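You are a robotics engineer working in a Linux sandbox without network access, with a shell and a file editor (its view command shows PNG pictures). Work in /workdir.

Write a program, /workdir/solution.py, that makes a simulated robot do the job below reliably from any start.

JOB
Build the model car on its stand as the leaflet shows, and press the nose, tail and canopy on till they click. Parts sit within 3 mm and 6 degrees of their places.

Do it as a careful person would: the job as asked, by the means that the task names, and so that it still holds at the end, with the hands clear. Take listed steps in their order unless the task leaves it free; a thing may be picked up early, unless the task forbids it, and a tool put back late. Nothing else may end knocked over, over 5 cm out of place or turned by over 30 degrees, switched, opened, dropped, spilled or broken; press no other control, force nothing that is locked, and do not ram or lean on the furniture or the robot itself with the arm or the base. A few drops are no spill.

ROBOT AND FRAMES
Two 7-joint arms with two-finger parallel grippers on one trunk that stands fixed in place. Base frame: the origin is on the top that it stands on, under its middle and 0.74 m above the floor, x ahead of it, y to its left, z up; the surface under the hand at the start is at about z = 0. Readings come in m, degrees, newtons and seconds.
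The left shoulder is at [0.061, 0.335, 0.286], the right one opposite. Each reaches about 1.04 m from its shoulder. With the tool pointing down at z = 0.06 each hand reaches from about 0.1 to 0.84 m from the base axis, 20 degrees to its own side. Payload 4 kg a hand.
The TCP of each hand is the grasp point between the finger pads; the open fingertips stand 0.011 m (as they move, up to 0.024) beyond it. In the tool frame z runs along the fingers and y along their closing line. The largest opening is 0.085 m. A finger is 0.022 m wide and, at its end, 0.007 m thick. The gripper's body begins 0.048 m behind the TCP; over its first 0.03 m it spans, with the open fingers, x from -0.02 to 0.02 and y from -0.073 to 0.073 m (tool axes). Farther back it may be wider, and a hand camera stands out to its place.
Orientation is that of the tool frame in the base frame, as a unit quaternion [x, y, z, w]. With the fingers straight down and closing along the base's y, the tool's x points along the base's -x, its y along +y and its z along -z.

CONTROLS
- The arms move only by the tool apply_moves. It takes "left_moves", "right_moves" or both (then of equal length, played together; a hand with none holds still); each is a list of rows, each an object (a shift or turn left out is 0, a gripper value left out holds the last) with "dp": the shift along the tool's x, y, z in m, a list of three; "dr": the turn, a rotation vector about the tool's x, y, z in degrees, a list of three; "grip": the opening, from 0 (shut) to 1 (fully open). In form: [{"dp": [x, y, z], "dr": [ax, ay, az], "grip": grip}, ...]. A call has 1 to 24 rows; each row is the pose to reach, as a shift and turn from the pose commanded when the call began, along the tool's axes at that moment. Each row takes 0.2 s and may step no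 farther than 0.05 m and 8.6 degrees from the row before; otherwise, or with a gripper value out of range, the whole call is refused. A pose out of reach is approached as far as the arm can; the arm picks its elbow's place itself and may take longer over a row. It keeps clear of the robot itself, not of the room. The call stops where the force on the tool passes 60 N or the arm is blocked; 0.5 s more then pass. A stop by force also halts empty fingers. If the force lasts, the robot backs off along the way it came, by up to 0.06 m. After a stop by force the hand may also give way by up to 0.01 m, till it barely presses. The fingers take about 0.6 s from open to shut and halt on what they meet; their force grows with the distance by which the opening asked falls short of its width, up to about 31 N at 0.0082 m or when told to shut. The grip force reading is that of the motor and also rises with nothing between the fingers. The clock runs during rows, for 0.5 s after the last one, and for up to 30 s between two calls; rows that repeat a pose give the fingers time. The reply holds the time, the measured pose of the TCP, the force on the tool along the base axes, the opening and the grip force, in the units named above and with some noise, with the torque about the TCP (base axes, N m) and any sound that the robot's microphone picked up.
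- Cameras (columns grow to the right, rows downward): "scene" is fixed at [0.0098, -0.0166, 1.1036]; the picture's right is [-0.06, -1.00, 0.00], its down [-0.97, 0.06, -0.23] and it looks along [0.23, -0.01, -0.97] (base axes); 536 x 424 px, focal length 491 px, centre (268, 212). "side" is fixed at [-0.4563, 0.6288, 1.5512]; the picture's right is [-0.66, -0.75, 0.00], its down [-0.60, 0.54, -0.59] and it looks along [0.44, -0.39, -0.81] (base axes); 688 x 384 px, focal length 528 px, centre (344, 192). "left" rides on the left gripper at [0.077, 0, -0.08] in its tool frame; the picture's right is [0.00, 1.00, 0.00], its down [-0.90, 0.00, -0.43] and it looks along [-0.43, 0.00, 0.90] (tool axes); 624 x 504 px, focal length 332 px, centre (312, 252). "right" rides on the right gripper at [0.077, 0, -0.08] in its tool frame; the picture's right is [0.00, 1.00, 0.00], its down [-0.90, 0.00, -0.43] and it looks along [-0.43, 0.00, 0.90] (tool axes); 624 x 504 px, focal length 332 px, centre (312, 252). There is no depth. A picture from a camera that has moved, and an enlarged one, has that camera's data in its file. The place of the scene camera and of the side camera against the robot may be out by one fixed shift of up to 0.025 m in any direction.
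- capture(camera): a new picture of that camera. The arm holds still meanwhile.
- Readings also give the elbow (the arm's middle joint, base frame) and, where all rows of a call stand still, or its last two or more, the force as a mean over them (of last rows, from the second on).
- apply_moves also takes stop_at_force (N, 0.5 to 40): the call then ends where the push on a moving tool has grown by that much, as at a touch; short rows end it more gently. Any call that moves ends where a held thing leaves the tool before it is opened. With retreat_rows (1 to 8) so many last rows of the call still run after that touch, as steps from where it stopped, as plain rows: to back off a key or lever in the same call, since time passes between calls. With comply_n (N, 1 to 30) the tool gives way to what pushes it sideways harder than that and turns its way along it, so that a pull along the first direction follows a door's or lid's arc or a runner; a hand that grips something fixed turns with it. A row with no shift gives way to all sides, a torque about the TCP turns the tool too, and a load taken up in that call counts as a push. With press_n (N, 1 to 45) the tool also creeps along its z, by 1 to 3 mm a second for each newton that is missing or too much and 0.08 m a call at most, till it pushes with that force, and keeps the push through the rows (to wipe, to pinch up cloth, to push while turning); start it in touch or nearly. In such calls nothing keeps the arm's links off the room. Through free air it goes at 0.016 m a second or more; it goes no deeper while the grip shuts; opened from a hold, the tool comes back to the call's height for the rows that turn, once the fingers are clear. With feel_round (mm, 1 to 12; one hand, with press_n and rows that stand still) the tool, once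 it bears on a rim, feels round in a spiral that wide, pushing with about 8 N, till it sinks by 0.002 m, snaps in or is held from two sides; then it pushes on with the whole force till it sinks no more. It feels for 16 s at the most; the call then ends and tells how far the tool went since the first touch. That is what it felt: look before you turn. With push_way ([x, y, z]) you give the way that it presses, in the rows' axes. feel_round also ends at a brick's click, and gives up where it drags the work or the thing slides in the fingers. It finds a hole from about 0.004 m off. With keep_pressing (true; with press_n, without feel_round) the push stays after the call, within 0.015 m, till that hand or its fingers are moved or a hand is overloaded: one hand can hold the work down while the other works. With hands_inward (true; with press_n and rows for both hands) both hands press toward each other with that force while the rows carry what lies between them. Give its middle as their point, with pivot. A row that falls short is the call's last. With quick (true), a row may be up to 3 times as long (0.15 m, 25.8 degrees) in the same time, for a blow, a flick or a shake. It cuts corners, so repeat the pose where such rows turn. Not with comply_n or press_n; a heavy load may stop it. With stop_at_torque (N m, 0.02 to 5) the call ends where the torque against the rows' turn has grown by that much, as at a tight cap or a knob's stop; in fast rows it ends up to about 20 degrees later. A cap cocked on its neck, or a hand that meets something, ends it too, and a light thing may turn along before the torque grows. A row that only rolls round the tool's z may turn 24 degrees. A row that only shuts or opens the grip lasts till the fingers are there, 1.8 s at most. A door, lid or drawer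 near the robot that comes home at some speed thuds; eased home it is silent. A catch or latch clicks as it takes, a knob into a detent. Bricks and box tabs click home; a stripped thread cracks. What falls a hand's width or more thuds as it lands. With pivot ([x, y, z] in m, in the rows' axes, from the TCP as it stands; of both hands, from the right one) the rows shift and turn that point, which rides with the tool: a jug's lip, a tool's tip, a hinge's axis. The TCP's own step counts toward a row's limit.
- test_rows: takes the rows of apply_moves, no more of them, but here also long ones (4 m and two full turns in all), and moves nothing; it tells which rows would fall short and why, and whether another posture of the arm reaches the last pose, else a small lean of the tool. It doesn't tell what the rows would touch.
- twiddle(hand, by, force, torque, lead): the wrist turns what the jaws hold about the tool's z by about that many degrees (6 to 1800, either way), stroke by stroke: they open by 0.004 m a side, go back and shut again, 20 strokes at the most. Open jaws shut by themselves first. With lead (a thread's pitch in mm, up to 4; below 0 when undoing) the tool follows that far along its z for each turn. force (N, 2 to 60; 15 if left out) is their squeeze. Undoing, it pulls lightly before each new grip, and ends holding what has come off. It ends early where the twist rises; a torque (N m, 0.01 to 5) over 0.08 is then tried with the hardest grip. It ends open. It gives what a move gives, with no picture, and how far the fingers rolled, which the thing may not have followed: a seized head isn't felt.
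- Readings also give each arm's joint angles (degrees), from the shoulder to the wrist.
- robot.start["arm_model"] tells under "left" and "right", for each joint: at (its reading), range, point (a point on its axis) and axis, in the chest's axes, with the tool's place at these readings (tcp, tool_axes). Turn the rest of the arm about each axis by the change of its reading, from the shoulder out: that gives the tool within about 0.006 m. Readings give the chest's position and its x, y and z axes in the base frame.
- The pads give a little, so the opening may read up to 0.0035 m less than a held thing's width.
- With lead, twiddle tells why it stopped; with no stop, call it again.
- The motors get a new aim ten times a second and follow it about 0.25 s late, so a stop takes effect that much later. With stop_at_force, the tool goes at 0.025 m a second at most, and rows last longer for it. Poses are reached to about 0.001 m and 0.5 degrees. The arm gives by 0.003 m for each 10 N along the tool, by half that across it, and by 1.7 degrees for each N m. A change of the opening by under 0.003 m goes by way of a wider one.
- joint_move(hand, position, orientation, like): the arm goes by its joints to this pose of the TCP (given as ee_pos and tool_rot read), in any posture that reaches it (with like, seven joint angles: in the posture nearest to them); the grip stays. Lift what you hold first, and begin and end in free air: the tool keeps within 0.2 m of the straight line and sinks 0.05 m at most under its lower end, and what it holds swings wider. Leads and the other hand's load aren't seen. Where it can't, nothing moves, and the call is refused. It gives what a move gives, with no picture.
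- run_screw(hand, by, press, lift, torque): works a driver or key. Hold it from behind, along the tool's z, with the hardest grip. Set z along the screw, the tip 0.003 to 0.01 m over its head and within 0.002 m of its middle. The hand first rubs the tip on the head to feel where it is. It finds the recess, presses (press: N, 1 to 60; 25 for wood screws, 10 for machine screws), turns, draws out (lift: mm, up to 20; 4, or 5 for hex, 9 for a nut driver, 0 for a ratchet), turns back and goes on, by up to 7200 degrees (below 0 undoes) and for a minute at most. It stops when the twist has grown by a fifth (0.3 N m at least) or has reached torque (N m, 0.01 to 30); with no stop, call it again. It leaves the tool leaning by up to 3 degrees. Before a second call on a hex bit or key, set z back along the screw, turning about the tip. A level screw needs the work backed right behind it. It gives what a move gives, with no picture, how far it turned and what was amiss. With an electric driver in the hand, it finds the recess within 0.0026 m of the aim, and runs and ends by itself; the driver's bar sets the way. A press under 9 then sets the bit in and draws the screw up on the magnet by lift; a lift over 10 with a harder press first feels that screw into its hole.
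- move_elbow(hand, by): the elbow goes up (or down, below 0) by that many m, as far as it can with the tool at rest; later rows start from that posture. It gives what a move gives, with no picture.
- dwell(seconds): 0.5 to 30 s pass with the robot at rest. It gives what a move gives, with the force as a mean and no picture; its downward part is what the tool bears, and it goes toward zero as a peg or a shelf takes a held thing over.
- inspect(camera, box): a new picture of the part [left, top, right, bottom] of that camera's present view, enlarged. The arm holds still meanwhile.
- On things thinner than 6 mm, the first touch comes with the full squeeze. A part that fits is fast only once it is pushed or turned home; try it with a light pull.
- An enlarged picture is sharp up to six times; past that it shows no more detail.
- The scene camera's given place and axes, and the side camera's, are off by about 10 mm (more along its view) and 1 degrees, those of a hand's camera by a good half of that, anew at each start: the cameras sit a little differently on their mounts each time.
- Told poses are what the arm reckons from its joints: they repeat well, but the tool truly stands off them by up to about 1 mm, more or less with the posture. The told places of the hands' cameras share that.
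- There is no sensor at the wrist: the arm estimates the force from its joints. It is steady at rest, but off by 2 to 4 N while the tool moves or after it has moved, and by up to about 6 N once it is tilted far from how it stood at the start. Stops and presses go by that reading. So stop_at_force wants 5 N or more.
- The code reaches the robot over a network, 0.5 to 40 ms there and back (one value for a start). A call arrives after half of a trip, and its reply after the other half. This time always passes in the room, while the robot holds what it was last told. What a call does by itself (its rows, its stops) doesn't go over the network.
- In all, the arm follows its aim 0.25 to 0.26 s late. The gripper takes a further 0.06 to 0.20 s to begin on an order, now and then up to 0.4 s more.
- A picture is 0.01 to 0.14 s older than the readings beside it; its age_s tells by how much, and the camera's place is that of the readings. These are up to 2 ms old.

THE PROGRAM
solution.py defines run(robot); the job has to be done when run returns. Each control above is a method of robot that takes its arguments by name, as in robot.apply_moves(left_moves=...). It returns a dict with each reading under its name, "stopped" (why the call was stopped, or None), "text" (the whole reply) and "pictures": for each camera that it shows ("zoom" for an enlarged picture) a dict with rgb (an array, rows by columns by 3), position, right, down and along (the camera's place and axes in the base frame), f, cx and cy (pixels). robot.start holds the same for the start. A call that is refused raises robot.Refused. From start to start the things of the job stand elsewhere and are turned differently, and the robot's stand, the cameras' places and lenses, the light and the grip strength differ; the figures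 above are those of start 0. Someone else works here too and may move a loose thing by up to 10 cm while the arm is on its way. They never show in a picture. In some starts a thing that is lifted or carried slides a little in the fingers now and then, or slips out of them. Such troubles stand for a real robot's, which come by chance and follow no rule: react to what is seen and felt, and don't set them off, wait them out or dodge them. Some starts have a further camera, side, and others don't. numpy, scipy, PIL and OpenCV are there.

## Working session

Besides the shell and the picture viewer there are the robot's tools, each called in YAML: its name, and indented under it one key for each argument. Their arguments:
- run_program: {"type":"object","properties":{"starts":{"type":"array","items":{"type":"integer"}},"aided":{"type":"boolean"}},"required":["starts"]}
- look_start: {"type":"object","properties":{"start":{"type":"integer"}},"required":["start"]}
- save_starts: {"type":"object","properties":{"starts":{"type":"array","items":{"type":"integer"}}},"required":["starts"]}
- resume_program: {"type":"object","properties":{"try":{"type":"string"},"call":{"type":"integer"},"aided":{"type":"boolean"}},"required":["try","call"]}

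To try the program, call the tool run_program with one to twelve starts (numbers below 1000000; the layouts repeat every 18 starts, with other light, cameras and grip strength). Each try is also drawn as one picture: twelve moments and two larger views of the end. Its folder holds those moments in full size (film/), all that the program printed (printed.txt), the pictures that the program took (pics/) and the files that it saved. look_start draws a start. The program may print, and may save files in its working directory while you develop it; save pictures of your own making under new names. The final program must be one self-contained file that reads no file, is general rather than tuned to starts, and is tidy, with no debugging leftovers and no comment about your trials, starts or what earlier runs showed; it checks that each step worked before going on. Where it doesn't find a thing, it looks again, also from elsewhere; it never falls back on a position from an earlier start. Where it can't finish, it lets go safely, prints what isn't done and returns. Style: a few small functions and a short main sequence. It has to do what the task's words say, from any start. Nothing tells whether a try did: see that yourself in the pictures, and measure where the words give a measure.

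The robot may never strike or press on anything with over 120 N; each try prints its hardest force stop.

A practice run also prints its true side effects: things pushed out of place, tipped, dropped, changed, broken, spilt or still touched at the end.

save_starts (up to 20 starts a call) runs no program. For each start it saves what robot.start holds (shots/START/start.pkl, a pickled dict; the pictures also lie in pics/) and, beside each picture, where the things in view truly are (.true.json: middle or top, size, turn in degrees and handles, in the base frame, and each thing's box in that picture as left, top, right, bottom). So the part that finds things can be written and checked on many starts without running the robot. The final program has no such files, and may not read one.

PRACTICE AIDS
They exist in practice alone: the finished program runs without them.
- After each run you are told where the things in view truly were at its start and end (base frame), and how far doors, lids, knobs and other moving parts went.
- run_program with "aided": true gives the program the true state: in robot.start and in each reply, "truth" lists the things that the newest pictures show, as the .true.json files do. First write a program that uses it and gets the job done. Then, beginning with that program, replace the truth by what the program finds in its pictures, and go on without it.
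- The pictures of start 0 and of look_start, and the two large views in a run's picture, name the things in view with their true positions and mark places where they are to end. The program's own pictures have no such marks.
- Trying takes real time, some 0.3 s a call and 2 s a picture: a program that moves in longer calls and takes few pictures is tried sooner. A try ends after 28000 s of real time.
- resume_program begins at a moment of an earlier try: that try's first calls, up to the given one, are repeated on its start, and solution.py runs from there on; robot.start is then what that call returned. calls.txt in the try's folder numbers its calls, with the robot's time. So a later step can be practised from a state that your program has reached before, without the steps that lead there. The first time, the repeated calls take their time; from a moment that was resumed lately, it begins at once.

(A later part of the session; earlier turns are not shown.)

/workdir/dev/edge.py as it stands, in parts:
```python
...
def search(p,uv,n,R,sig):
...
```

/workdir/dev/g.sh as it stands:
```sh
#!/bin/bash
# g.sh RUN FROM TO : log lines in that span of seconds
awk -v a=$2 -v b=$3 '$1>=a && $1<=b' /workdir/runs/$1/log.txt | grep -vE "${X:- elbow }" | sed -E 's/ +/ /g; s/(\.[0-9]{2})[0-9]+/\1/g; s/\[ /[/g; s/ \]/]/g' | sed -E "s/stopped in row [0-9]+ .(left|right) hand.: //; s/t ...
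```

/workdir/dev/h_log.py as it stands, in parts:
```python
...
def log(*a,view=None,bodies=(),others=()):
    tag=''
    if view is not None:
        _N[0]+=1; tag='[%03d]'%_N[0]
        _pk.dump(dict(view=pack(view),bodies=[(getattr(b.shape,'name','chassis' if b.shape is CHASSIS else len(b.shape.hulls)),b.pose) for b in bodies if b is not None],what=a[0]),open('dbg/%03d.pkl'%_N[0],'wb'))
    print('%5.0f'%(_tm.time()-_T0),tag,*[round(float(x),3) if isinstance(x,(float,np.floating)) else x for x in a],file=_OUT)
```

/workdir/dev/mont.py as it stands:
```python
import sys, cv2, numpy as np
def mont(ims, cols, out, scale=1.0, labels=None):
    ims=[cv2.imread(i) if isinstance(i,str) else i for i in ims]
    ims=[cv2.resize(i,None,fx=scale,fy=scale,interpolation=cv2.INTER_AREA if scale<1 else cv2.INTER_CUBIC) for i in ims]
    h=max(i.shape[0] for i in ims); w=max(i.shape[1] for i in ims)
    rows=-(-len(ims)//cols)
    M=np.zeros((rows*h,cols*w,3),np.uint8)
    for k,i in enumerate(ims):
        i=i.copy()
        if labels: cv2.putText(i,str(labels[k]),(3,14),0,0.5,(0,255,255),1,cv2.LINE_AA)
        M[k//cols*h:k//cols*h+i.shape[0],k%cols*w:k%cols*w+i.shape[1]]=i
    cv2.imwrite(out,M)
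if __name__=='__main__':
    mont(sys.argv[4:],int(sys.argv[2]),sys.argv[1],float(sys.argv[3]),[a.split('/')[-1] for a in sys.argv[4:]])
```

```bash
cd /workdir; python3 - <<'E'
import glob,re,collections
import numpy as np
c=collections.Counter()
for f in sorted(glob.glob('runs/02[789]_start*/log.txt')):
    for l in open(f):
        m=re.search(r'found (.+?) (\d\.\d+) \[\s*([-\d.]+)\s+([-\d.]+)\s+([-\d.]+)',l)
        if m:
            n,s,x,y,z=m.group(1),*map(float,m.groups()[1:])
            if x<0.1 or x>0.45:
                c[(f[5:-8],n,round(x,1),round(y,1),s>0.45)]+=1
for k,v in c.items():
    if k[-1]: print(k,v)
print('natural slips')
for f in sorted(glob.glob('runs/0[12]*_start*/log.txt')):
    if f[5:8] in('029','020','022','023','024','025','026'): continue
    L=open(f).read().splitlines(); out=[]
    for i,l in enumerate(L):
        if 'slipped out' in l:
            st=[x for x in L[max(0,i-2):i] if 'stopped' in x]
            out.append((re.search(r'the (.+) slipped',l).group(1), re.findall(r'\[[^\]]*\]',st[-1])[-1] if st else ''))
    if out: print(f[5:-8],out)
E
```

```text
('027_start72', 'side panel', 0.5, -0.2, True) 1
('027_start72', 'battery block', 0.5, 0.1, True) 1
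('027_start74', 'tail', 0.5, -0.1, True) 2
('027_start74', 'side panel', 0.5, 0.2, True) 1
('027_start74', 'seat', 0.5, 0.4, True) 2
('027_start77', 'battery block', 0.5, 0.1, True) 1
('027_start77', 'wheel set', 0.5, 0.3, True) 1
('027_start80', 'wheel set', 0.1, 0.2, True) 1
('027_start80', 'wheel set', 0.0, 0.3, True) 1
('027_start82', 'side panel', 0.5, -0.1, True) 1
('027_start82', 'battery block', 0.1, 0.1, True) 1
('027_start82', 'seat', 0.5, 0.4, True) 1
('027_start83', 'rear wing', 0.5, -0.3, True) 1
('027_start83', 'wheel set', 0.5, 0.2, True) 1
('027_start85', 'seat', 0.5, -0.1, True) 1
('027_start85', 'side panel', 0.5, 0.1, True) 1
('027_start85', 'wheel set', 0.5, 0.2, True) 1
('027_start86', 'side panel', 0.5, 0.0, True) 1
('027_start86', 'seat', 0.5, 0.2, True) 1
('027_start86', 'battery block', 0.5, 0.4, True) 1
('027_start88', 'tail', 0.5, -0.3, True) 1
('027_start88', 'rear wing', 0.5, -0.4, True) 1
('027_start88', 'battery block', 0.5, 0.2, True) 1
('027_start88', 'side panel', 0.5, 0.1, True) 1
('027_start88', 'wheel set', 0.5, 0.3, True) 1
('027_start89', 'seat', 0.5, -0.1, True) 1
('028_start100', 'side panel', 0.5, -0.1, True) 1
('028_start100', 'battery block', 0.1, 0.1, True) 2
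('028_start100', 'seat', 0.5, 0.4, True) 1
('028_start101', 'rear wing', 0.5, -0.3, True) 1
('028_start101', 'wheel set', 0.5, 0.2, True) 1
('028_start75', 'rear wing', 0.5, -0.3, True) 1
('028_start75', 'side panel', 0.5, 0.1, True) 1
('028_start78', 'side panel', 0.5, -0.1, True) 1
('028_start78', 'rear wing', 0.5, -0.2, True) 1
('028_start79', 'side panel', 0.5, 0.1, True) 1
('028_start79', 'wheel set', 0.5, 0.4, True) 1
('028_start81', 'side panel', 0.5, -0.0, True) 1
('028_start81', 'wheel set', 0.5, 0.4, True) 1
('028_start84', 'rear wing', -0.1, -0.0, True) 1
('028_start84', 'rear wing', -0.0, 0.0, True) 2
('028_start87', 'side panel', 0.5, -0.0, True) 1
('028_start87', 'nose', 0.5, -0.3, True) 1
('028_start87', 'tail', 0.5, -0.3, True) 1
('028_start87', 'rear wing', 0.5, -0.4, True) 1
('028_start90', 'side panel', 0.5, -0.2, True) 1
('028_start90', 'battery block', 0.5, 0.1, True) 1
('028_start92', 'tail', 0.5, -0.2, True) 1
('028_start92', 'side panel', 0.5, 0.2, True) 1
('028_start92', 'rear wing', -0.0, -0.0, True) 2
('028_start92', 'seat', 0.5, 0.4, True) 2
('028_start98', 'wheel set', 0.1, 0.2, True) 1
('028_start98', 'wheel set', 0.0, 0.2, True) 1
('029_start12', 'dashboard', -0.0, 0.0, True) 7
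('029_start12', 'rear wing', -0.0, 0.0, True) 13
('029_start12', 'canopy', -0.0, -0.0, True) 1
('029_start14', 'side panel', 0.5, 0.1, True) 2
('029_start14', 'seat', 0.5, 0.2, True) 1
('029_start14', 'battery block', 0.5, 0.4, True) 2
('029_start14', 'dashboard', -0.0, -0.0, True) 1
('029_start14', 'rear wing', -0.0, -0.0, True) 2
('029_start14', 'rear wing', -0.1, -0.0, True) 1
('029_start15', 'side panel', 0.5, -0.0, True) 1
('029_start15', 'tail', 0.5, -0.3, True) 2
('029_start15', 'rear wing', 0.5, -0.4, True) 1
('029_start15', 'rear wing', -0.1, -0.0, True) 6
('029_start15', 'dashboard', -0.1, 0.0, True) 17
('029_start15', 'rear wing', -0.0, -0.0, True) 13
('029_start15', 'dashboard', -0.0, 0.0, True) 5
('029_start16', 'tail', 0.5, -0.3, True) 7
('029_start16', 'rear wing', 0.5, -0.4, True) 7
('029_start16', 'battery block', 0.5, 0.2, True) 2
('029_start16', 'side panel', 0.5, 0.1, True) 7
('029_start16', 'wheel set', 0.5, 0.3, True) 1
('029_start16', 'seat', 0.1, 0.3, True) 7
('029_start16', 'rear wing', -0.1, 0.0, True) 6
('029_start16', 'rear wing', -0.0, -0.0, True) 24
('029_start16', 'dashboard', -0.0, 0.0, True) 10
('029_start16', 'canopy', 0.5, -0.3, True) 1
('029_start16', 'side panel', 0.5, -0.3, True) 1
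('029_start2', 'tail', 0.5, -0.2, True) 1
('029_start2', 'side panel', 0.5, 0.2, True) 1
('029_start2', 'seat', 0.5, 0.4, True) 1
('029_start2', 'tail', 0.5, -0.1, True) 1
('029_start8', 'wheel set', 0.1, 0.2, True) 1
('029_start8', 'wheel set', 0.5, 0.2, True) 9
('029_start8', 'rear wing', -0.0, 0.0, True) 11
('029_start8', 'rear wing', -0.1, -0.0, True) 1
('029_start9', 'side panel', 0.5, -0.0, True) 1
('029_start9', 'wheel set', 0.5, 0.4, True) 2
('029_start9', 'wheel set', 0.0, 0.2, True) 1
('029_start9', 'rear wing', -0.0, 0.0, True) 1
natural slips
010_start0 [('side panel', '[0.398 0.121 0.107]')]
010_start4 [('wheel set', '[0.387 0.082 0.166]'), ('side panel', '[ 0.14  -0.425  0.094]')]
013_start0 [('nose', '[ 0.305 -0.182  0.133]')]
013_start17 [('wheel set', '[0.45  0.095 0.121]'), ('seat', '[ 0.362 -0.091  0.113]'), ('nose', '[ 0.179 -0.359  0.158]'), ('nose', '[0.399 0.071 0.145]')]
014_start15 [('battery block', '[0.301 0.027 0.112]'), ('dashboard', '[0.348 0.08  0.132]')]
015_start11 [('cabin floor', '[0.379 0.342 0.112]')]
015_start15 [('seat', '[ 0.221 -0.132  0.098]'), ('side panel', '[ 0.442 -0.024  0.151]')]
015_start4 [('seat', '[0.334 0.11  0.099]'), ('seat', ''), ('side panel', '[ 0.338 -0.058  0.149]'), ('side panel', '[0.352 0.031 0.139]'), ('side panel', '[ 0.421 -0.001  0.063]'), ('side panel', '[ 0.289 -0.011  0.087]')]
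015_start5 [('battery block', '[0.463 0.124 0.09 ]')]
015_start8 [('wheel set', '[0.227 0.051 0.123]'), ('battery block', '[ 0.255 -0.044  0.078]'), ('cabin floor', '[0.283 0.157 0.112]'), ('cabin floor', '[0.293 0.095 0.113]')]
016_start11 [('wheel set', '[0.383 0.021 0.12 ]'), ('cabin floor', '[0.38  0.252 0.112]'), ('seat', '[0.374 0.341 0.145]')]
016_start20 [('seat', '[0.393 0.188 0.118]'), ('side panel', '[0.193 0.036 0.149]')]
016_start22 [('side panel', '[ 0.332 -0.039  0.15 ]'), ('side panel', '[ 0.286 -0.289  0.155]')]
016_start8 [('nose', '[ 0.28  -0.202  0.088]')]
018_start18 [('nose', '[ 0.212 -0.309  0.147]')]
018_start23 [('nose', '[ 0.387 -0.4    0.103]')]
018_start34 [('seat', '[0.239 0.068 0.148]'), ('side panel', '[0.275 0.001 0.151]')]
019_start21 [('seat', '[ 0.425 -0.013  0.099]')]
019_start38 [('cabin floor', '[0.328 0.122 0.112]')]
019_start40 [('seat', '[ 0.293 -0.166  0.138]')]
021_start61 [('battery block', '[0.175 0.057 0.088]'), ('side panel', '[0.405 0.03  0.149]'), ('side panel', '[0.278 0.013 0.15 ]')]
021_start62 [('side panel', '')]
021_start64 [('wheel set', '')]
021_start70 [('rear wing', '')]
021_start71 [('cabin floor', '[ 0.336 -0.028  0.112]'), ('seat', '[ 0.426 -0.043  0.086]'), ('nose', '[ 0.181 -0.349  0.16 ]')]
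027_start74 [('battery block', '[0.35  0.294 0.112]'), ('nose', '[ 0.223 -0.124  0.103]'), ('tail', '[ 0.431 -0.002  0.146]')]
027_start80 [('wheel set', ''), ('wheel set', '[0.048 0.245 0.086]')]
027_start82 [('cabin floor', '[0.297 0.177 0.112]'), ('cabin floor', '[0.292 0.19  0.086]'), ('tail', '[ 0.422 -0.147  0.104]')]
028_start101 [('cabin floor', '[0.379 0.457 0.074]'), ('side panel', '[ 0.41  -0.069  0.15 ]')]
028_start75 [('side panel', '[ 0.232 -0.018  0.15 ]'), ('tail', '[ 0.347 -0.212  0.104]')]
028_start78 [('wheel set', '[0.18  0.215 0.094]'), ('wheel set', '[0.312 0.078 0.077]'), ('seat', '[ 0.21  -0.096  0.144]'), ('tail', '[ 0.319 -0.212  0.104]')]
028_start92 [('seat', '[0.286 0.264 0.149]'), ('nose', '[0.302 0.009 0.144]'), ('canopy', '[ 0.279 -0.145  0.133]')]
028_start98 [('wheel set', '[0.253 0.052 0.121]')]
```

```bash
cd /workdir; cat src/2_models.py
```

```text
# ---------------------------------------------------------------- the kit and the hand, in mm

def box(xs, ys, zs):
    """A box's corners; a single number stands for that much to either side."""
    return np.array(list(product(*[(-s, s) if np.isscalar(s) else s for s in (xs, ys, zs)])), float)


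def block(x, y, half_x, half_y, bottom, top, bevel=1.6):
    """A box with bevelled upper edges."""
    return np.vstack([box(half_x, half_y, (bottom, top - bevel)),
                      box(half_x - bevel, half_y - bevel, (top,))]) + (x, y, 0)


def socket(x, y, half_x, half_y):
    """The mouth of a hole in a part's underside, as a thin plate."""
    return box(half_x, half_y, (-0.1, 1)) + (x, y, 0)


def both_sides(points):
    return np.vstack([points, np.multiply(points, (1, -1, 1))])


def lathe(profile, facets=24):
    """A round piece about the y axis, from pairs of y and radius."""
    angles = np.arange(facets) * 2 * np.pi / facets
    return np.array([(r * np.cos(a), y, r * np.sin(a)) for y, r in profile for a in angles])


def compass(count):
    """So many level directions, all round."""
    return lathe([(0, 1)], count)[:, [0, 2, 1]]


def rod(start, end, radius):
    ring = Rotation.align_vectors([np.subtract(end, start)], [Y])[0].apply(lathe([(0, radius)], 8))
    return np.vstack([ring + start, ring + end])


def flank(x, side, top):
    """One side of the bodywork's cross-section."""
    return [(x, side - 2, 0), (x, side, 6), (x, side, top - 5.8), (x, side - 0.9, top - 3),
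            (x, side - 3.4, top - 0.7), (x, side - 7, top)]


def shell(sections):
    """The nose or tail from its cross-sections, and its wheel arch."""
    xs, sides, _ = zip(*sections)
    rim = [(22 + 19.5 * np.cos(a), 6.5 + 19.5 * np.sin(a), 0.15) for a in np.linspace(0, np.pi, 13)]
    arch = [(x, np.interp(x, xs, sides) + out, z) for x, z, out in rim + [(2.5, 0, -1.85), (41.5, 0, -1.85)]]
    return [both_sides([point for section in sections for point in flank(*section)]), both_sides(arch)]


def chassis_pieces():
    pieces = [box(100, 31, (34, 40)), block(36.1, 0, 3, 8, 50, 56.7), block(-36.1, 0, 3, 4, 50, 56.7)]
    prong = [(9, 40), (9, 54), (5.85, 54), (3.35, 51.4), (3.35, 40)]
    for s in SIDES:
        half = [box(50, (31, 44), (34, 40)), box((43.75, 49.3), 29, (40, 67.4)), block(94.1, 0, 4, 13, 40, 53),
                box((31.1, 41), 20, (40, 50)), box((26.1, 27.6), 21.5, (40, 44)), box(26.1, (20, 21.5), (40, 44))]
        for t in SIDES:
            half.append(block(30, 37.5 * t, 6, 2.5, 40, 50))
            half += [np.array([(72 + u * x, t * y, z) for x, z in prong for y in (23, 31)]) for u in SIDES]
        pieces += [piece * (s, s, 1) for piece in half]
    return pieces


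@dataclass(eq=False)
class Grasp:
    """The tool's pose in a part's frame, the width between the fingers, and a cost for how weakly it holds."""
    tool: np.ndarray
    width: float
    cost: float = 0


class Part(Shape):
    """A kind of loose part, upright and facing along x. All its pieces have the colour, or only the first so many.

    A hold is (point between the pads, closing line, width, how far the fingertips may pass that point).
    The twins are the turns after which the part looks the same.
    """

    def __init__(self, name, colour, pieces, holds, crease=24, reversible=False, coloured=None):
        super().__init__(pieces, crease)
        self.core, self.coloured = Shape(pieces[:1]), Shape(pieces[:coloured])
        self.name, self.colour, self.holds, self.reversible = name, colour, holds, reversible
        self.twins = [np.eye(4)] + [turn(Z, 180)] * reversible

    def touched(self, tool, width, side):
        """The points of the surface that the pad on this side meets as it shuts to that width."""
        x, y, z = apply(inv(tool), self.cloud).T
        depth = fingertip(width) - z
        return self.cloud[(abs(x) < 11 * MM) & (depth > 0.9 * MM) & (depth < 37 * MM) & (side * y > width / 2 - 0.8 * MM)]

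    @cached_property
    def grasps(self):
        """The holds, come at from all round their closing lines; wide contact near the part's middle costs least."""
        grasps = []
        for hold, tilt, short in product(self.holds, range(-180, 180, 15), (0, 1.5, 3, 5, 7, 9)):
            point, closing, width, reach = np.multiply(hold[0], MM), unit(np.array(hold[1])), hold[2] * MM, hold[3]
            along = apply(turn(closing, tilt), frame((0, 0, 0), closing, 0.001 * X - Z)[:3, 0])
            tool = frame(point + along * ((reach - short) * MM - fingertip(width)), along, np.cross(closing, along))
            touched = min((self.touched(tool, width, side) for side in SIDES), key=len)
            if len(touched) >= 5 and hand_at(tool, width + 3 * MM).clearance(self.cloud) > 0.5 * MM:
                lever = norm(np.cross(touched.mean(0) - self.centre, closing))
                cost = 1.5 * (hold is not self.holds[0]) + 0.4 * short + (20 + 2 * lever / MM) / len(touched)
                grasps += [Grasp(tool @ turn(Z, roll), width, cost) for roll in (0, 180)]
        return grasps

    @cached_property
    def skewed_grasps(self):
        """The firmer grasps, leaned or rolled as far as the part still fits between the open fingers."""
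        grasps = [Grasp(grasp.tool @ turn(axis, side * angle, (fingertip(grasp.width) - 3 * MM) * Z),
                        grasp.width, grasp.cost + angle / 8)
                  for grasp in self.grasps if grasp.cost < 7
                  for axis, angle in ((X, 8), (X, 16), (X, 24), (Z, 10)) for side in SIDES]
        return [grasp for grasp in grasps if hand_at(grasp.tool, grasp.width + SPREAD).clearance(self.cloud) > MM
                and min(len(self.touched(grasp.tool, grasp.width - 6 * MM, side)) for side in SIDES) >= 5]


BOARD = Shape([box(400, (-110, 190), (0, 12))])
CHOCKS = Shape([box(3, 9, (12, 17)) + (x, y, 0) for x in (-368, -341, -293, -266) for y in (80, 160)])
STAND = Shape([box(125, 62, (12, 28))])
CHASSIS = Shape(chassis_pieces())
WHEELS = Part('wheel set', 'amber',
              [lathe([(-16, 5), (-15, 6), (15, 6), (16, 5)], 16), lathe([(-34, 3), (34, 3)], 16)]
              + [lathe([(34 * s, 16), (35.5 * s, 17.5), (44 * s, 17.5), (45.5 * s, 16)], 32) for s in SIDES],
              [((0, 0, 0), turn(Y, roll)[:3, 0], 12, 5) for roll in (0, 30, -30)], crease=50, reversible=True, coloured=1)
WHEELS.rests, WHEELS.twins = [Z], [twin @ turn(Y, roll) for twin in WHEELS.twins for roll in (0, 30, -30)]
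BATTERY = Part('battery block', 'blue',
               [np.vstack([block(0, 0, 24, 18, 0.6, 10, 0.5), box(23.4, 17.4, (0,))])]
               + [box(0.45, 16.3, (9, 10.2)) + (x, 0, 0) for x in (-12, 0, 12)],
               [((x, 0, 5), Y, 36, 2) for x in (0, 17, -17)] + [((0, 0, 5), X, 48, 2)], reversible=True)
FLOOR = Part('cabin floor', 'beige',
             [np.vstack([box(43, 27, (1.3, 8)), box(41.7, 25.7, (0,))]), block(32, 0, 3, 12, 8, 15.3)]
             + [block(-12, 11.5 * s, 6, 4, 8, 14.3) for s in SIDES]
             + [socket(36, 0, 3.25, 8.25), socket(-36, 0, 3.25, 4.25)],
             [((x, 0, 5), Y, 54, 3.5) for x in (0, 30, -30)] + [((-12, 0, 11), Y, 31, 2)])
SEAT = Part('seat', 'amber',
            [block(0, 0, 14, 9, 0, 9.5, 1.5), socket(-1, 0, 6.35, 4.35),
             both_sides([(-13.9, 9, 8.5), (-5.8, 9, 8.5), (-18, 9, 24), (-11.5, 9, 24), (-19, 5, 30), (-14, 5, 30)])],
            [((-13, 0, 19), (0.95, 0, 0.3), 7, 6), ((-5, 0, 10), Y, 18, 7), ((8, 0, 5), Y, 18, 2.5)])
SEAT.rests = [up for up in SEAT.rests if not 0.1 < abs(up[1]) < 0.9]
DASHBOARD = Part('dashboard', 'dark',
                 [block(0, 0, 7, 24, 0, 15, 2), socket(0, 0, 3.25, 12.25), box((-10.5, -7), (6, 17.2), (12.3, 13.7)),
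                  lathe([(-0.7, 6.6), (0, 7), (0.7, 6.6)], 12)[:, [1, 0, 2]] + (-10.8, 11.6, 13)],
                 [((-2, 0, 8), Y, 48, 5), ((0, -10, 8), X, 14, 5), ((0, -19, 6), X, 14, 3)])
PANEL = Part('side panel', 'orange',
             [[point for x in (-49.5, 49.5) for point in flank(x, 8, 35) + [(x, -8, 0), (x, -8, 35)]],
              box(6, (7, 8.3), (23.4, 25.6))] + [socket(30 * s, -0.5, 6.25, 2.75) for s in SIDES],
             [((x, 0, z), Y, 16, 5) for x, z in ((0, 27), (12, 27), (-12, 27), (12, 6), (-12, 6), (30, 8), (-30, 8))]
             + [((x, -1, 17.5), Z, 35, 5) for x in (0, 16, -16, 30, -30)], crease=50)
PANEL.rests = [Z, -Z, Y, -Y]
NOSE = Part('nose', 'orange', shell([(0, 46, 35), (22, 46, 33.7), (40, 45, 29.6), (52, 41.5, 24), (58, 35, 17.2)]),
            [((29, 0, 26.1), (58, 0, -17.8), 60.7, 7)] + [((29, y, 10), X, 58, 3) for y in (0, 22, -22)]
            + [((12, y, 17.5), Z, 35, 6) for y in (28, -28)], crease=50)
TAIL = Part('tail', 'orange',
            [piece * (-1, 1, 1) for piece in shell([(0, 46, 35), (40, 46, 35), (54, 43, 34), (58, 38, 31)])]
            + [block(-43, 22 * s, 5, 2, 34.8, 41.4, 1.2) for s in SIDES],
            [((-29, y, z), X, 58, 5) for y, z in ((0, 27), (24, 10), (-24, 10))]
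            + [((-20, y, 17.5), Z, 35, 10) for y in (37, -37)], crease=50)
CANOPY = Part('canopy', 'orange',
              [block(-9, 0, 23, 24.5, 27.4, 30, 2.5), np.vstack([box(49.4, 29.4, (1.4, 9.5)), box(47.9, 27.9, (0,))])]
              + [rod((x, 28.4 * s, 9.4), (top, 23.5 * s, 27.5), 1.2)
                 for x, top in ((48.5, 13), (-48.5, -31)) for s in SIDES],
              [((x, 0, 7), Y, 58.8, 2.5) for x in (-3, 34, -34)] + [((-9, 22 * s, 15), Z, 30, 10) for s in SIDES],
              crease=50, coloured=1)
WING = Part('rear wing', 'dark',
            [np.vstack([box(12, 42, (13.5, 16.5)), box(9, 42, (18,))])]
            + [box(8.5, (17.2 * s, 26.8 * s), (0, 13.5)) for s in SIDES]
            + [socket(0, 22 * s, 5.25, 2.25) for s in SIDES],
            [((0, 0, 15), X, 24, 6), ((0, 0, 4), Y, 53.6, 5)] + [((0, 22 * s, 5), X, 17, 5) for s in SIDES]
            + [((0, 25 * s, 9), Z, 18, 4) for s in SIDES], crease=50, reversible=True)


@dataclass(eq=False)
class Step:
    """A part's place in the car's frame, the height over it from which it is guided, and a point to press it at."""
    part: Part
    position: tuple
    guided: float
    top: tuple
    yaw: float = 0
    clicks: bool = False

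    @property
    def place(self):
        return pose(np.multiply(self.position, MM)) @ turn(Z, self.yaw)


LEAFLET = [Step(WHEELS, (72, 0, 46.5), 9, (-3, 0, 6)), Step(WHEELS, (-72, 0, 46.5), 9, (3, 0, 6)),
           Step(BATTERY, (0, 0, 40), 3.5, (0, 0, 10)),
           Step(FLOOR, (0, 0, 50), 4.5, (10, 0, 8)),
           Step(SEAT, (-11, 11.5, 58), 4.5, (10, 0, 9.5)), Step(SEAT, (-11, -11.5, 58), 4.5, (10, 0, 9.5)),
           Step(DASHBOARD, (32, 0, 58), 5, (0, -6, 15)),
           Step(PANEL, (0, 38, 40), 8, (0, 0, 35)), Step(PANEL, (0, -38, 40), 8, (0, 0, 35), yaw=180),
           Step(NOSE, (50, 0, 40), 10, (33, 0, 33), clicks=True), Step(TAIL, (-50, 0, 40), 10, (-35, 0, 35), clicks=True),
           Step(CANOPY, (0, 0, 67.4), 6, (-3, 0, 30), clicks=True),
           Step(WING, (-93, 0, 75), 4.5, (0, 0, 18))]
WRIST_AND_CAMERA = Shape([box((-53, 45), 45, (-310, -84)), box((40, 98), 16, (-125, -80)), box((40, 80), 45, (-162, -140))])


@cache
def assembly(count):
    """The stand and the chassis with so many of the leaflet's parts on them."""
    mounted = [apply(step.place, hull.points) / MM for step in LEAFLET[:count] for hull in step.part.hulls]
    return Shape([STAND.corners / MM, *chassis_pieces(), *mounted], crease=40)


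def fingertip(opening):
    """How far the fingertips stand beyond the TCP (m): they swing forward as they shut."""
    return np.sqrt(0.0568 ** 2 - (opening / 2 - 0.0054) ** 2) - 0.032


@cache
def hand_shape(opening):
    """The gripper in the tool's frame, at an opening in whole mm."""
    tip, pad = fingertip(opening * MM) / MM, opening / 2
    finger = [box(11, (pad, pad + 7.5), (tip - 38, tip)), box(8, (pad + 7, pad + 13), (tip - 42, tip - 6.5)),
              np.vstack([box(15, (pad, pad + 28), (tip - 38,)), box(20, (pad, 62 + pad / 4), (tip - 80, tip - 104)),
                         box(20, (pad, pad + 32), (tip - 48,))])]
    return Shape([piece * (1, s, 1) for piece in finger for s in SIDES] + [box(20, 42, (-100, -48))])


def hand_at(tool, opening):
    return Body(hand_shape(round(opening / MM)), tool)
```

```bash
cd /workdir; grep -n "DROP\|SETBACK\|DRAG\|found wheel" runs/029_start8/log.txt | cut -c1-150 | head -40; ls runs/029_start8 runs/029_start8/film | head -40
```

```text
54:  473 [033] found wheel set 0.749 [0.091 0.201 0.017] [ 0. -0.  1.]
59:  484 [037] found wheel set 0.755 [0.408 0.342 0.029] [-0.  0.  1.]
67:  514  DROP wheel set [0.409 0.159 0.12 ]
68:  514  SETBACK the wheel set slipped out of the fingers
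71:  527 [042] found wheel set 0.658 [0.462 0.153 0.021] [-0.004  0.1    0.995]
85:  570  SETBACK the wheel set cannot be gripped where it lies
94:  591 [054] found wheel set 0.687 [0.462 0.153 0.022] [-0.     0.109  0.994]
95:  604  SETBACK the wheel set cannot be gripped where it lies
98:  613 [056] found wheel set 0.686 [0.462 0.154 0.022] [-0.004  0.108  0.994]
99:  623  SETBACK the wheel set cannot be gripped where it lies
102:  629 [058] found wheel set 0.696 [0.462 0.154 0.022] [0.002 0.108 0.994]
103:  635  SETBACK the wheel set cannot be gripped where it lies
106:  642 [060] found wheel set 0.705 [0.462 0.154 0.022] [0.002 0.108 0.994]
107:  648  SETBACK the wheel set cannot be gripped where it lies
110:  655 [062] found wheel set 0.652 [0.462 0.154 0.022] [-0.004  0.108  0.994]
111:  665  SETBACK the wheel set cannot be gripped where it lies
114:  673 [064] found wheel set 0.689 [0.462 0.154 0.022] [0.002 0.108 0.994]
115:  678  SETBACK the wheel set cannot be gripped where it lies
118:  689 [066] found wheel set 0.692 [0.462 0.154 0.022] [-0.004  0.108  0.994]
119:  698  SETBACK the wheel set cannot be gripped where it lies
122:  710 [068] found wheel set 0.662 [0.462 0.153 0.022] [0.    0.108 0.994]
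123:  719  DRAG right wheel set [0.462 0.153 0.022] [0.  0.1 0. ] [ 0.5   -0.    -0.866]
127:  743  SETBACK the wheel set cannot be gripped where it lies
175:  824 [086] found wheel set 0.149 [ 0.478 -0.409  0.018] [0. 0. 1.]
188:  838  SETBACK no wheel set is to be seen
192:  847  SETBACK the wheel set does not sit in its place
272: 1094  SETBACK no wheel set is to be seen
276: 1102  SETBACK the wheel set does not sit in its place
360: 1406  SETBACK no wheel set is to be seen
364: 1411  SETBACK the wheel set does not sit in its place
448: 1820  SETBACK no wheel set is to be seen
452: 1825  SETBACK the wheel set does not sit in its place
546: 2377 [293] found wheel set 0.148 [ 0.481 -0.411  0.018] [ 0. -0.  1.]
559: 2394  SETBACK no wheel set is to be seen
563: 2398  SETBACK the wheel set does not sit in its place
650: 2560  SETBACK no wheel set is to be seen
runs/029_start8:
calls.txt
dbg
film
film.png
log.txt
pics
printed.txt
solution.py

runs/029_start8/film:
00_0s.png
01_41s.png
02_104s.png
03_157s.png
04_246s.png
05_361s.png
06_575s.png
07_808s.png
08_1003s.png
09_1178s.png
10_1458s.png
11_1645s.png
```

```bash
cd /workdir; sed -n 120,135p runs/029_start8/log.txt | cut -c1-160; TH=2 python3 dev/show.py 029_start8 2 1 67 68 69 70
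```

```text
  698    elbow left [-0.014  0.371  0.698] [-0.007  0.38   0.698]
  701 [067] survey [0.315 0.204 0.   ] None
  710 [068] found wheel set 0.662 [0.462 0.153 0.022] [0.    0.108 0.994]
  719  DRAG right wheel set [0.462 0.153 0.022] [0.  0.1 0. ] [ 0.5   -0.    -0.866]
  719    elbow left [-0.014  0.371  0.698] [-0.007  0.38   0.698]
  723    elbow right [ 0.152 -0.371  0.695] [ 0.129 -0.396  0.696]
  736    dragged [ 19.59   98.42  -23.036] [-0.9 -6.   6.7]
  743  SETBACK the wheel set cannot be gripped where it lies
  749    elbow right [0.144 0.008 0.522] [ 0.184 -0.016  0.537]
  751    elbow left [0.112 0.338 0.703] [0.101 0.359 0.704]
  754 [069] survey [0.315 0.252 0.   ] None
  754    elbow left [-0.036  0.375  0.693] [-0.036  0.375  0.693]
  755 [070] survey [0.315 0.252 0.   ] wheel set
  756    elbow left [-0.037  0.375  0.693] [-0.037  0.375  0.693]
  757 [071] survey [0.315 0.206 0.   ] None
  757    elbow left [-0.016  0.37   0.698] [-0.008  0.38   0.698]
```

View /workdir/v/a.png

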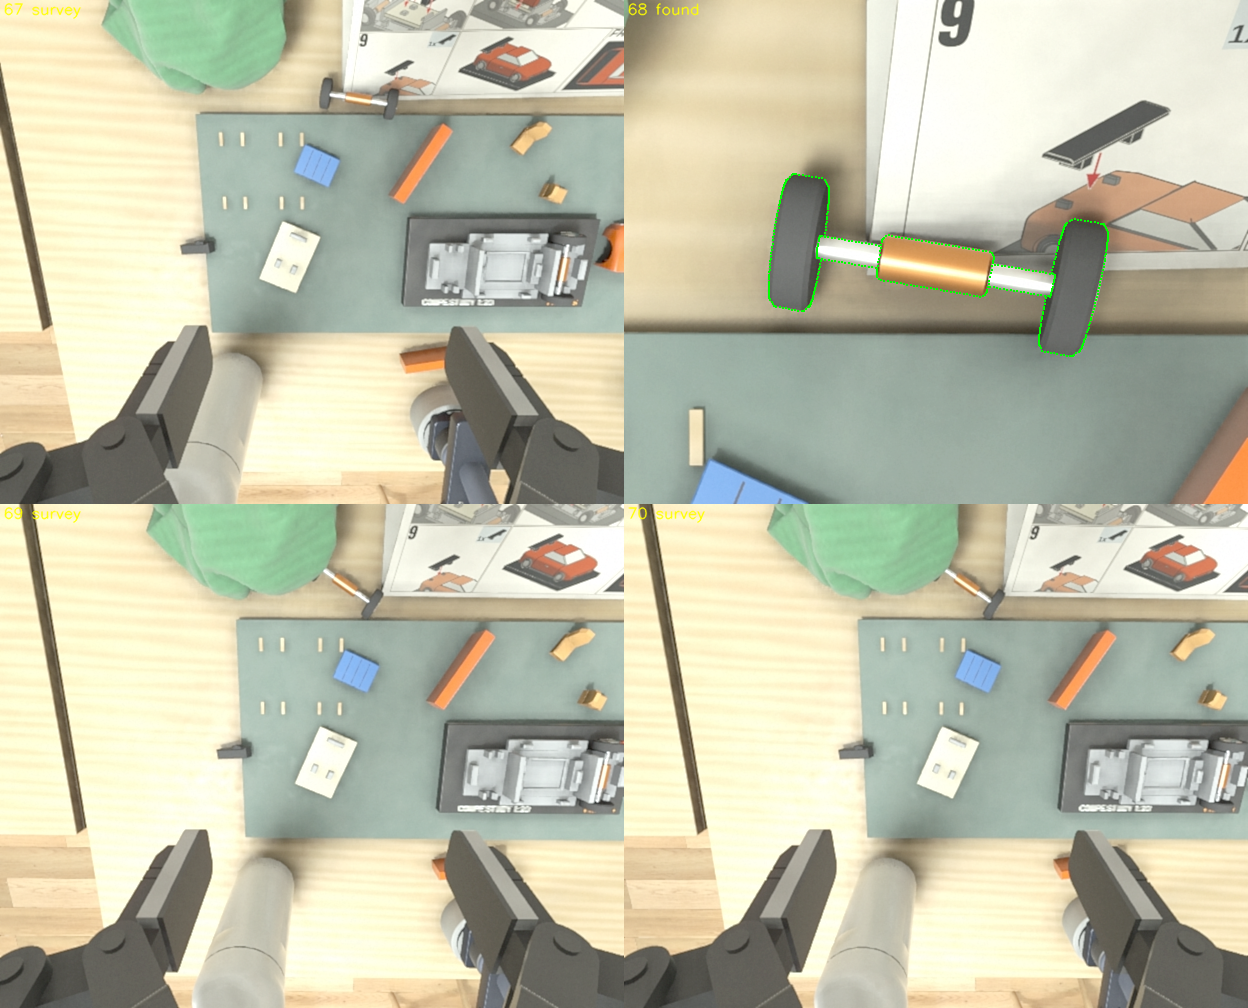

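```bash
cd /workdir; grep -n " car " runs/029_start14/log.txt | python3 -c "
import sys,re
for l in sys.stdin:
    m=re.findall(r'\[([^\]]*)\]',l)
    try: v=[float(x) for x in m[1].split()]
    except: print(l.strip()[:140]); continue
    if max(map(abs,v))>1.2: print(l.strip()[:140])
"; cat dev/t_mc.py; cat dev/fake.py | head -40
```

```text
5:    9 [001] find car 0.603 0.573
36:  398 [021] find car 0.571 0.681
204:  957 [097] car 0.485 0.751 [-5.842  1.094 -0.031] [-0.    -0.     0.087]
from t_plan import *
from multiprocessing import Pool
import collections
def rest_on(B,b):
    """lowest centre over leans about the nearest board edge"""
    opts=[]
    for ax in (X,Y):
        for lean in range(-36,37,2):
            c=b.moved(turn(ax,lean,b.centre)); c=c.moved(pose(-Z*B.gap(c.cloud))); opts.append((c.centre[2]+1e-6*abs(lean),ax,lean,c))
    def descend(ax):
        L=[o for o in opts if o[1] is ax]; i=18
        while True:
            j=min((k for k in (i-1,i,i+1) if 0<=k<len(L)),key=lambda k:L[k][0])
            if j==i: return L[i]
            i=j
    return min(descend(X),descend(Y),key=lambda o:o[0])[3]
JOBS={}; NEAR=os.environ.get('NEAR')
def one(a):
    seed,upright=a; rng=np.random.default_rng(seed); s=[3,3,3,0,8,11][seed%6]; k=[1,2,3,5,6,8,9,10,11,12][seed//6%10]
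    if s not in JOBS: JOBS[s]=make(s)
    job=JOBS[s]; B=job.bench; st=LEAFLET[k]; B.done=k
    while True:
        x,y=rng.uniform(-0.23,0.22),rng.uniform(-0.5,0.5)
        if NEAR: x,y=rng.uniform(-0.12,0.12),rng.uniform(-0.18,0.18)
        ups=[u for u in st.part.rests if (u[2]>0.9)==upright] or [Z]
        b=resting(st.part,ups[rng.integers(len(ups))],rng.uniform(0,360)); b=b.moved(pose(np.array([x,y,0.1])+B.car[:3,3]-b.centre))
        far=b.corners[:,0].max()-B.car[0,3]
        if B.ground(b.cloud).max()>0.02 and not NEAR or far>(0.21 if abs(y)<0.22 else 0.25) or min(norm(b.cloud[:,:2]-c,axis=1).min() for c in ((0,0),(.06,.335),(.06,-.335)))<0.06: continue
        b=rest_on(B,b)
        if b.clearance(B.built.cloud)>-1e-3: break
    B.loose=[b]
    for arm in job.arms: arm.held=None
    try: o=play(job,st)
    except Setback: o=st.part.name+':X!!'
    return seed,s,o,round(x,2),round(y,2),b.pose[2,:3].round(2),round(np.degrees(np.arctan2(b.pose[1,0],b.pose[0,0])))
if __name__=='__main__':
    seeds=range(int(sys.argv[2])) if len(sys.argv)==3 else map(int,sys.argv[3:])
    res=Pool(2).map(one,[(i,sys.argv[1]=='up') for i in seeds],3)
    bad=[r for r in res if '!!' in r[2]]
    for r in sorted(bad,key=lambda r:r[2])[:16]: print(*r)
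    print(len(bad),'of',len(res),'DRAG',sum('DRAG' in r[2] for r in res),'SKEW',sum('SKEW' in r[2] for r in res),collections.Counter(r[2][:5] for r in bad)); print(*[r[0] for r in bad])
from show import *
class Fake:
    class Refused(Exception): pass
    def __init__(s,n): s.start=pickle.load(open(f'/workdir/shots/{n}/start.pkl','rb'))
```

```bash
cd /workdir; X="elbow|wide" dev/g.sh 029_start14 880 960 | tail -30;  TH=1 python3 dev/show.py 029_start14 2 0.8 94 95
```

```text
 880 [088] survey [0.30 0.00 0.] battery block
 902 [089] found battery block 0.62 [0.29 0.00 0.04] [-0.05 -0.11 0.99]
 904 PLAN battery block right 5.73 0.03 [0.00 0. -1.] 0 532.0
 915 [090] before pick 0.71 [1.23 -0.65 -0.12] [5.94 -3.56 0.54]
 918 gripped 0.0 0.03 20.7 [3. 2.8 0.7] [0.87 1.33 1.59]
 920 SETBACK the battery block was not caught
 924 [091] survey [0.30 0.00 0.] None
 925 [092] survey [0.30 0.00 0.] battery block
 936 [093] found battery block 0.60 [0.30 0.00 0.05] [0.15 -0.10 0.98]
 937 PLAN battery block right 2.12 0.03 [0.00 0. -1.] 0 565.5
 946 [094] before pick 0.70 [-0.31 1.39 -5.48] [6.27 9.22 -0.23]
 950 gripped 0.03 0.03 25.4 [0.4 1.5 0.6] [0.19 0.31 0.13]
 952 [095] held 0.90 [-0.45 -0.21 1.74] [0.14 -0.55 0.02]
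 955 [096] held 0.90 [-0.16 0.04 -0.12] [0.01 0.04 -0.01]
 957 [097] car 0.48 0.75 [-5.84 1.09 -0.03] [-0. -0. 0.08]
```

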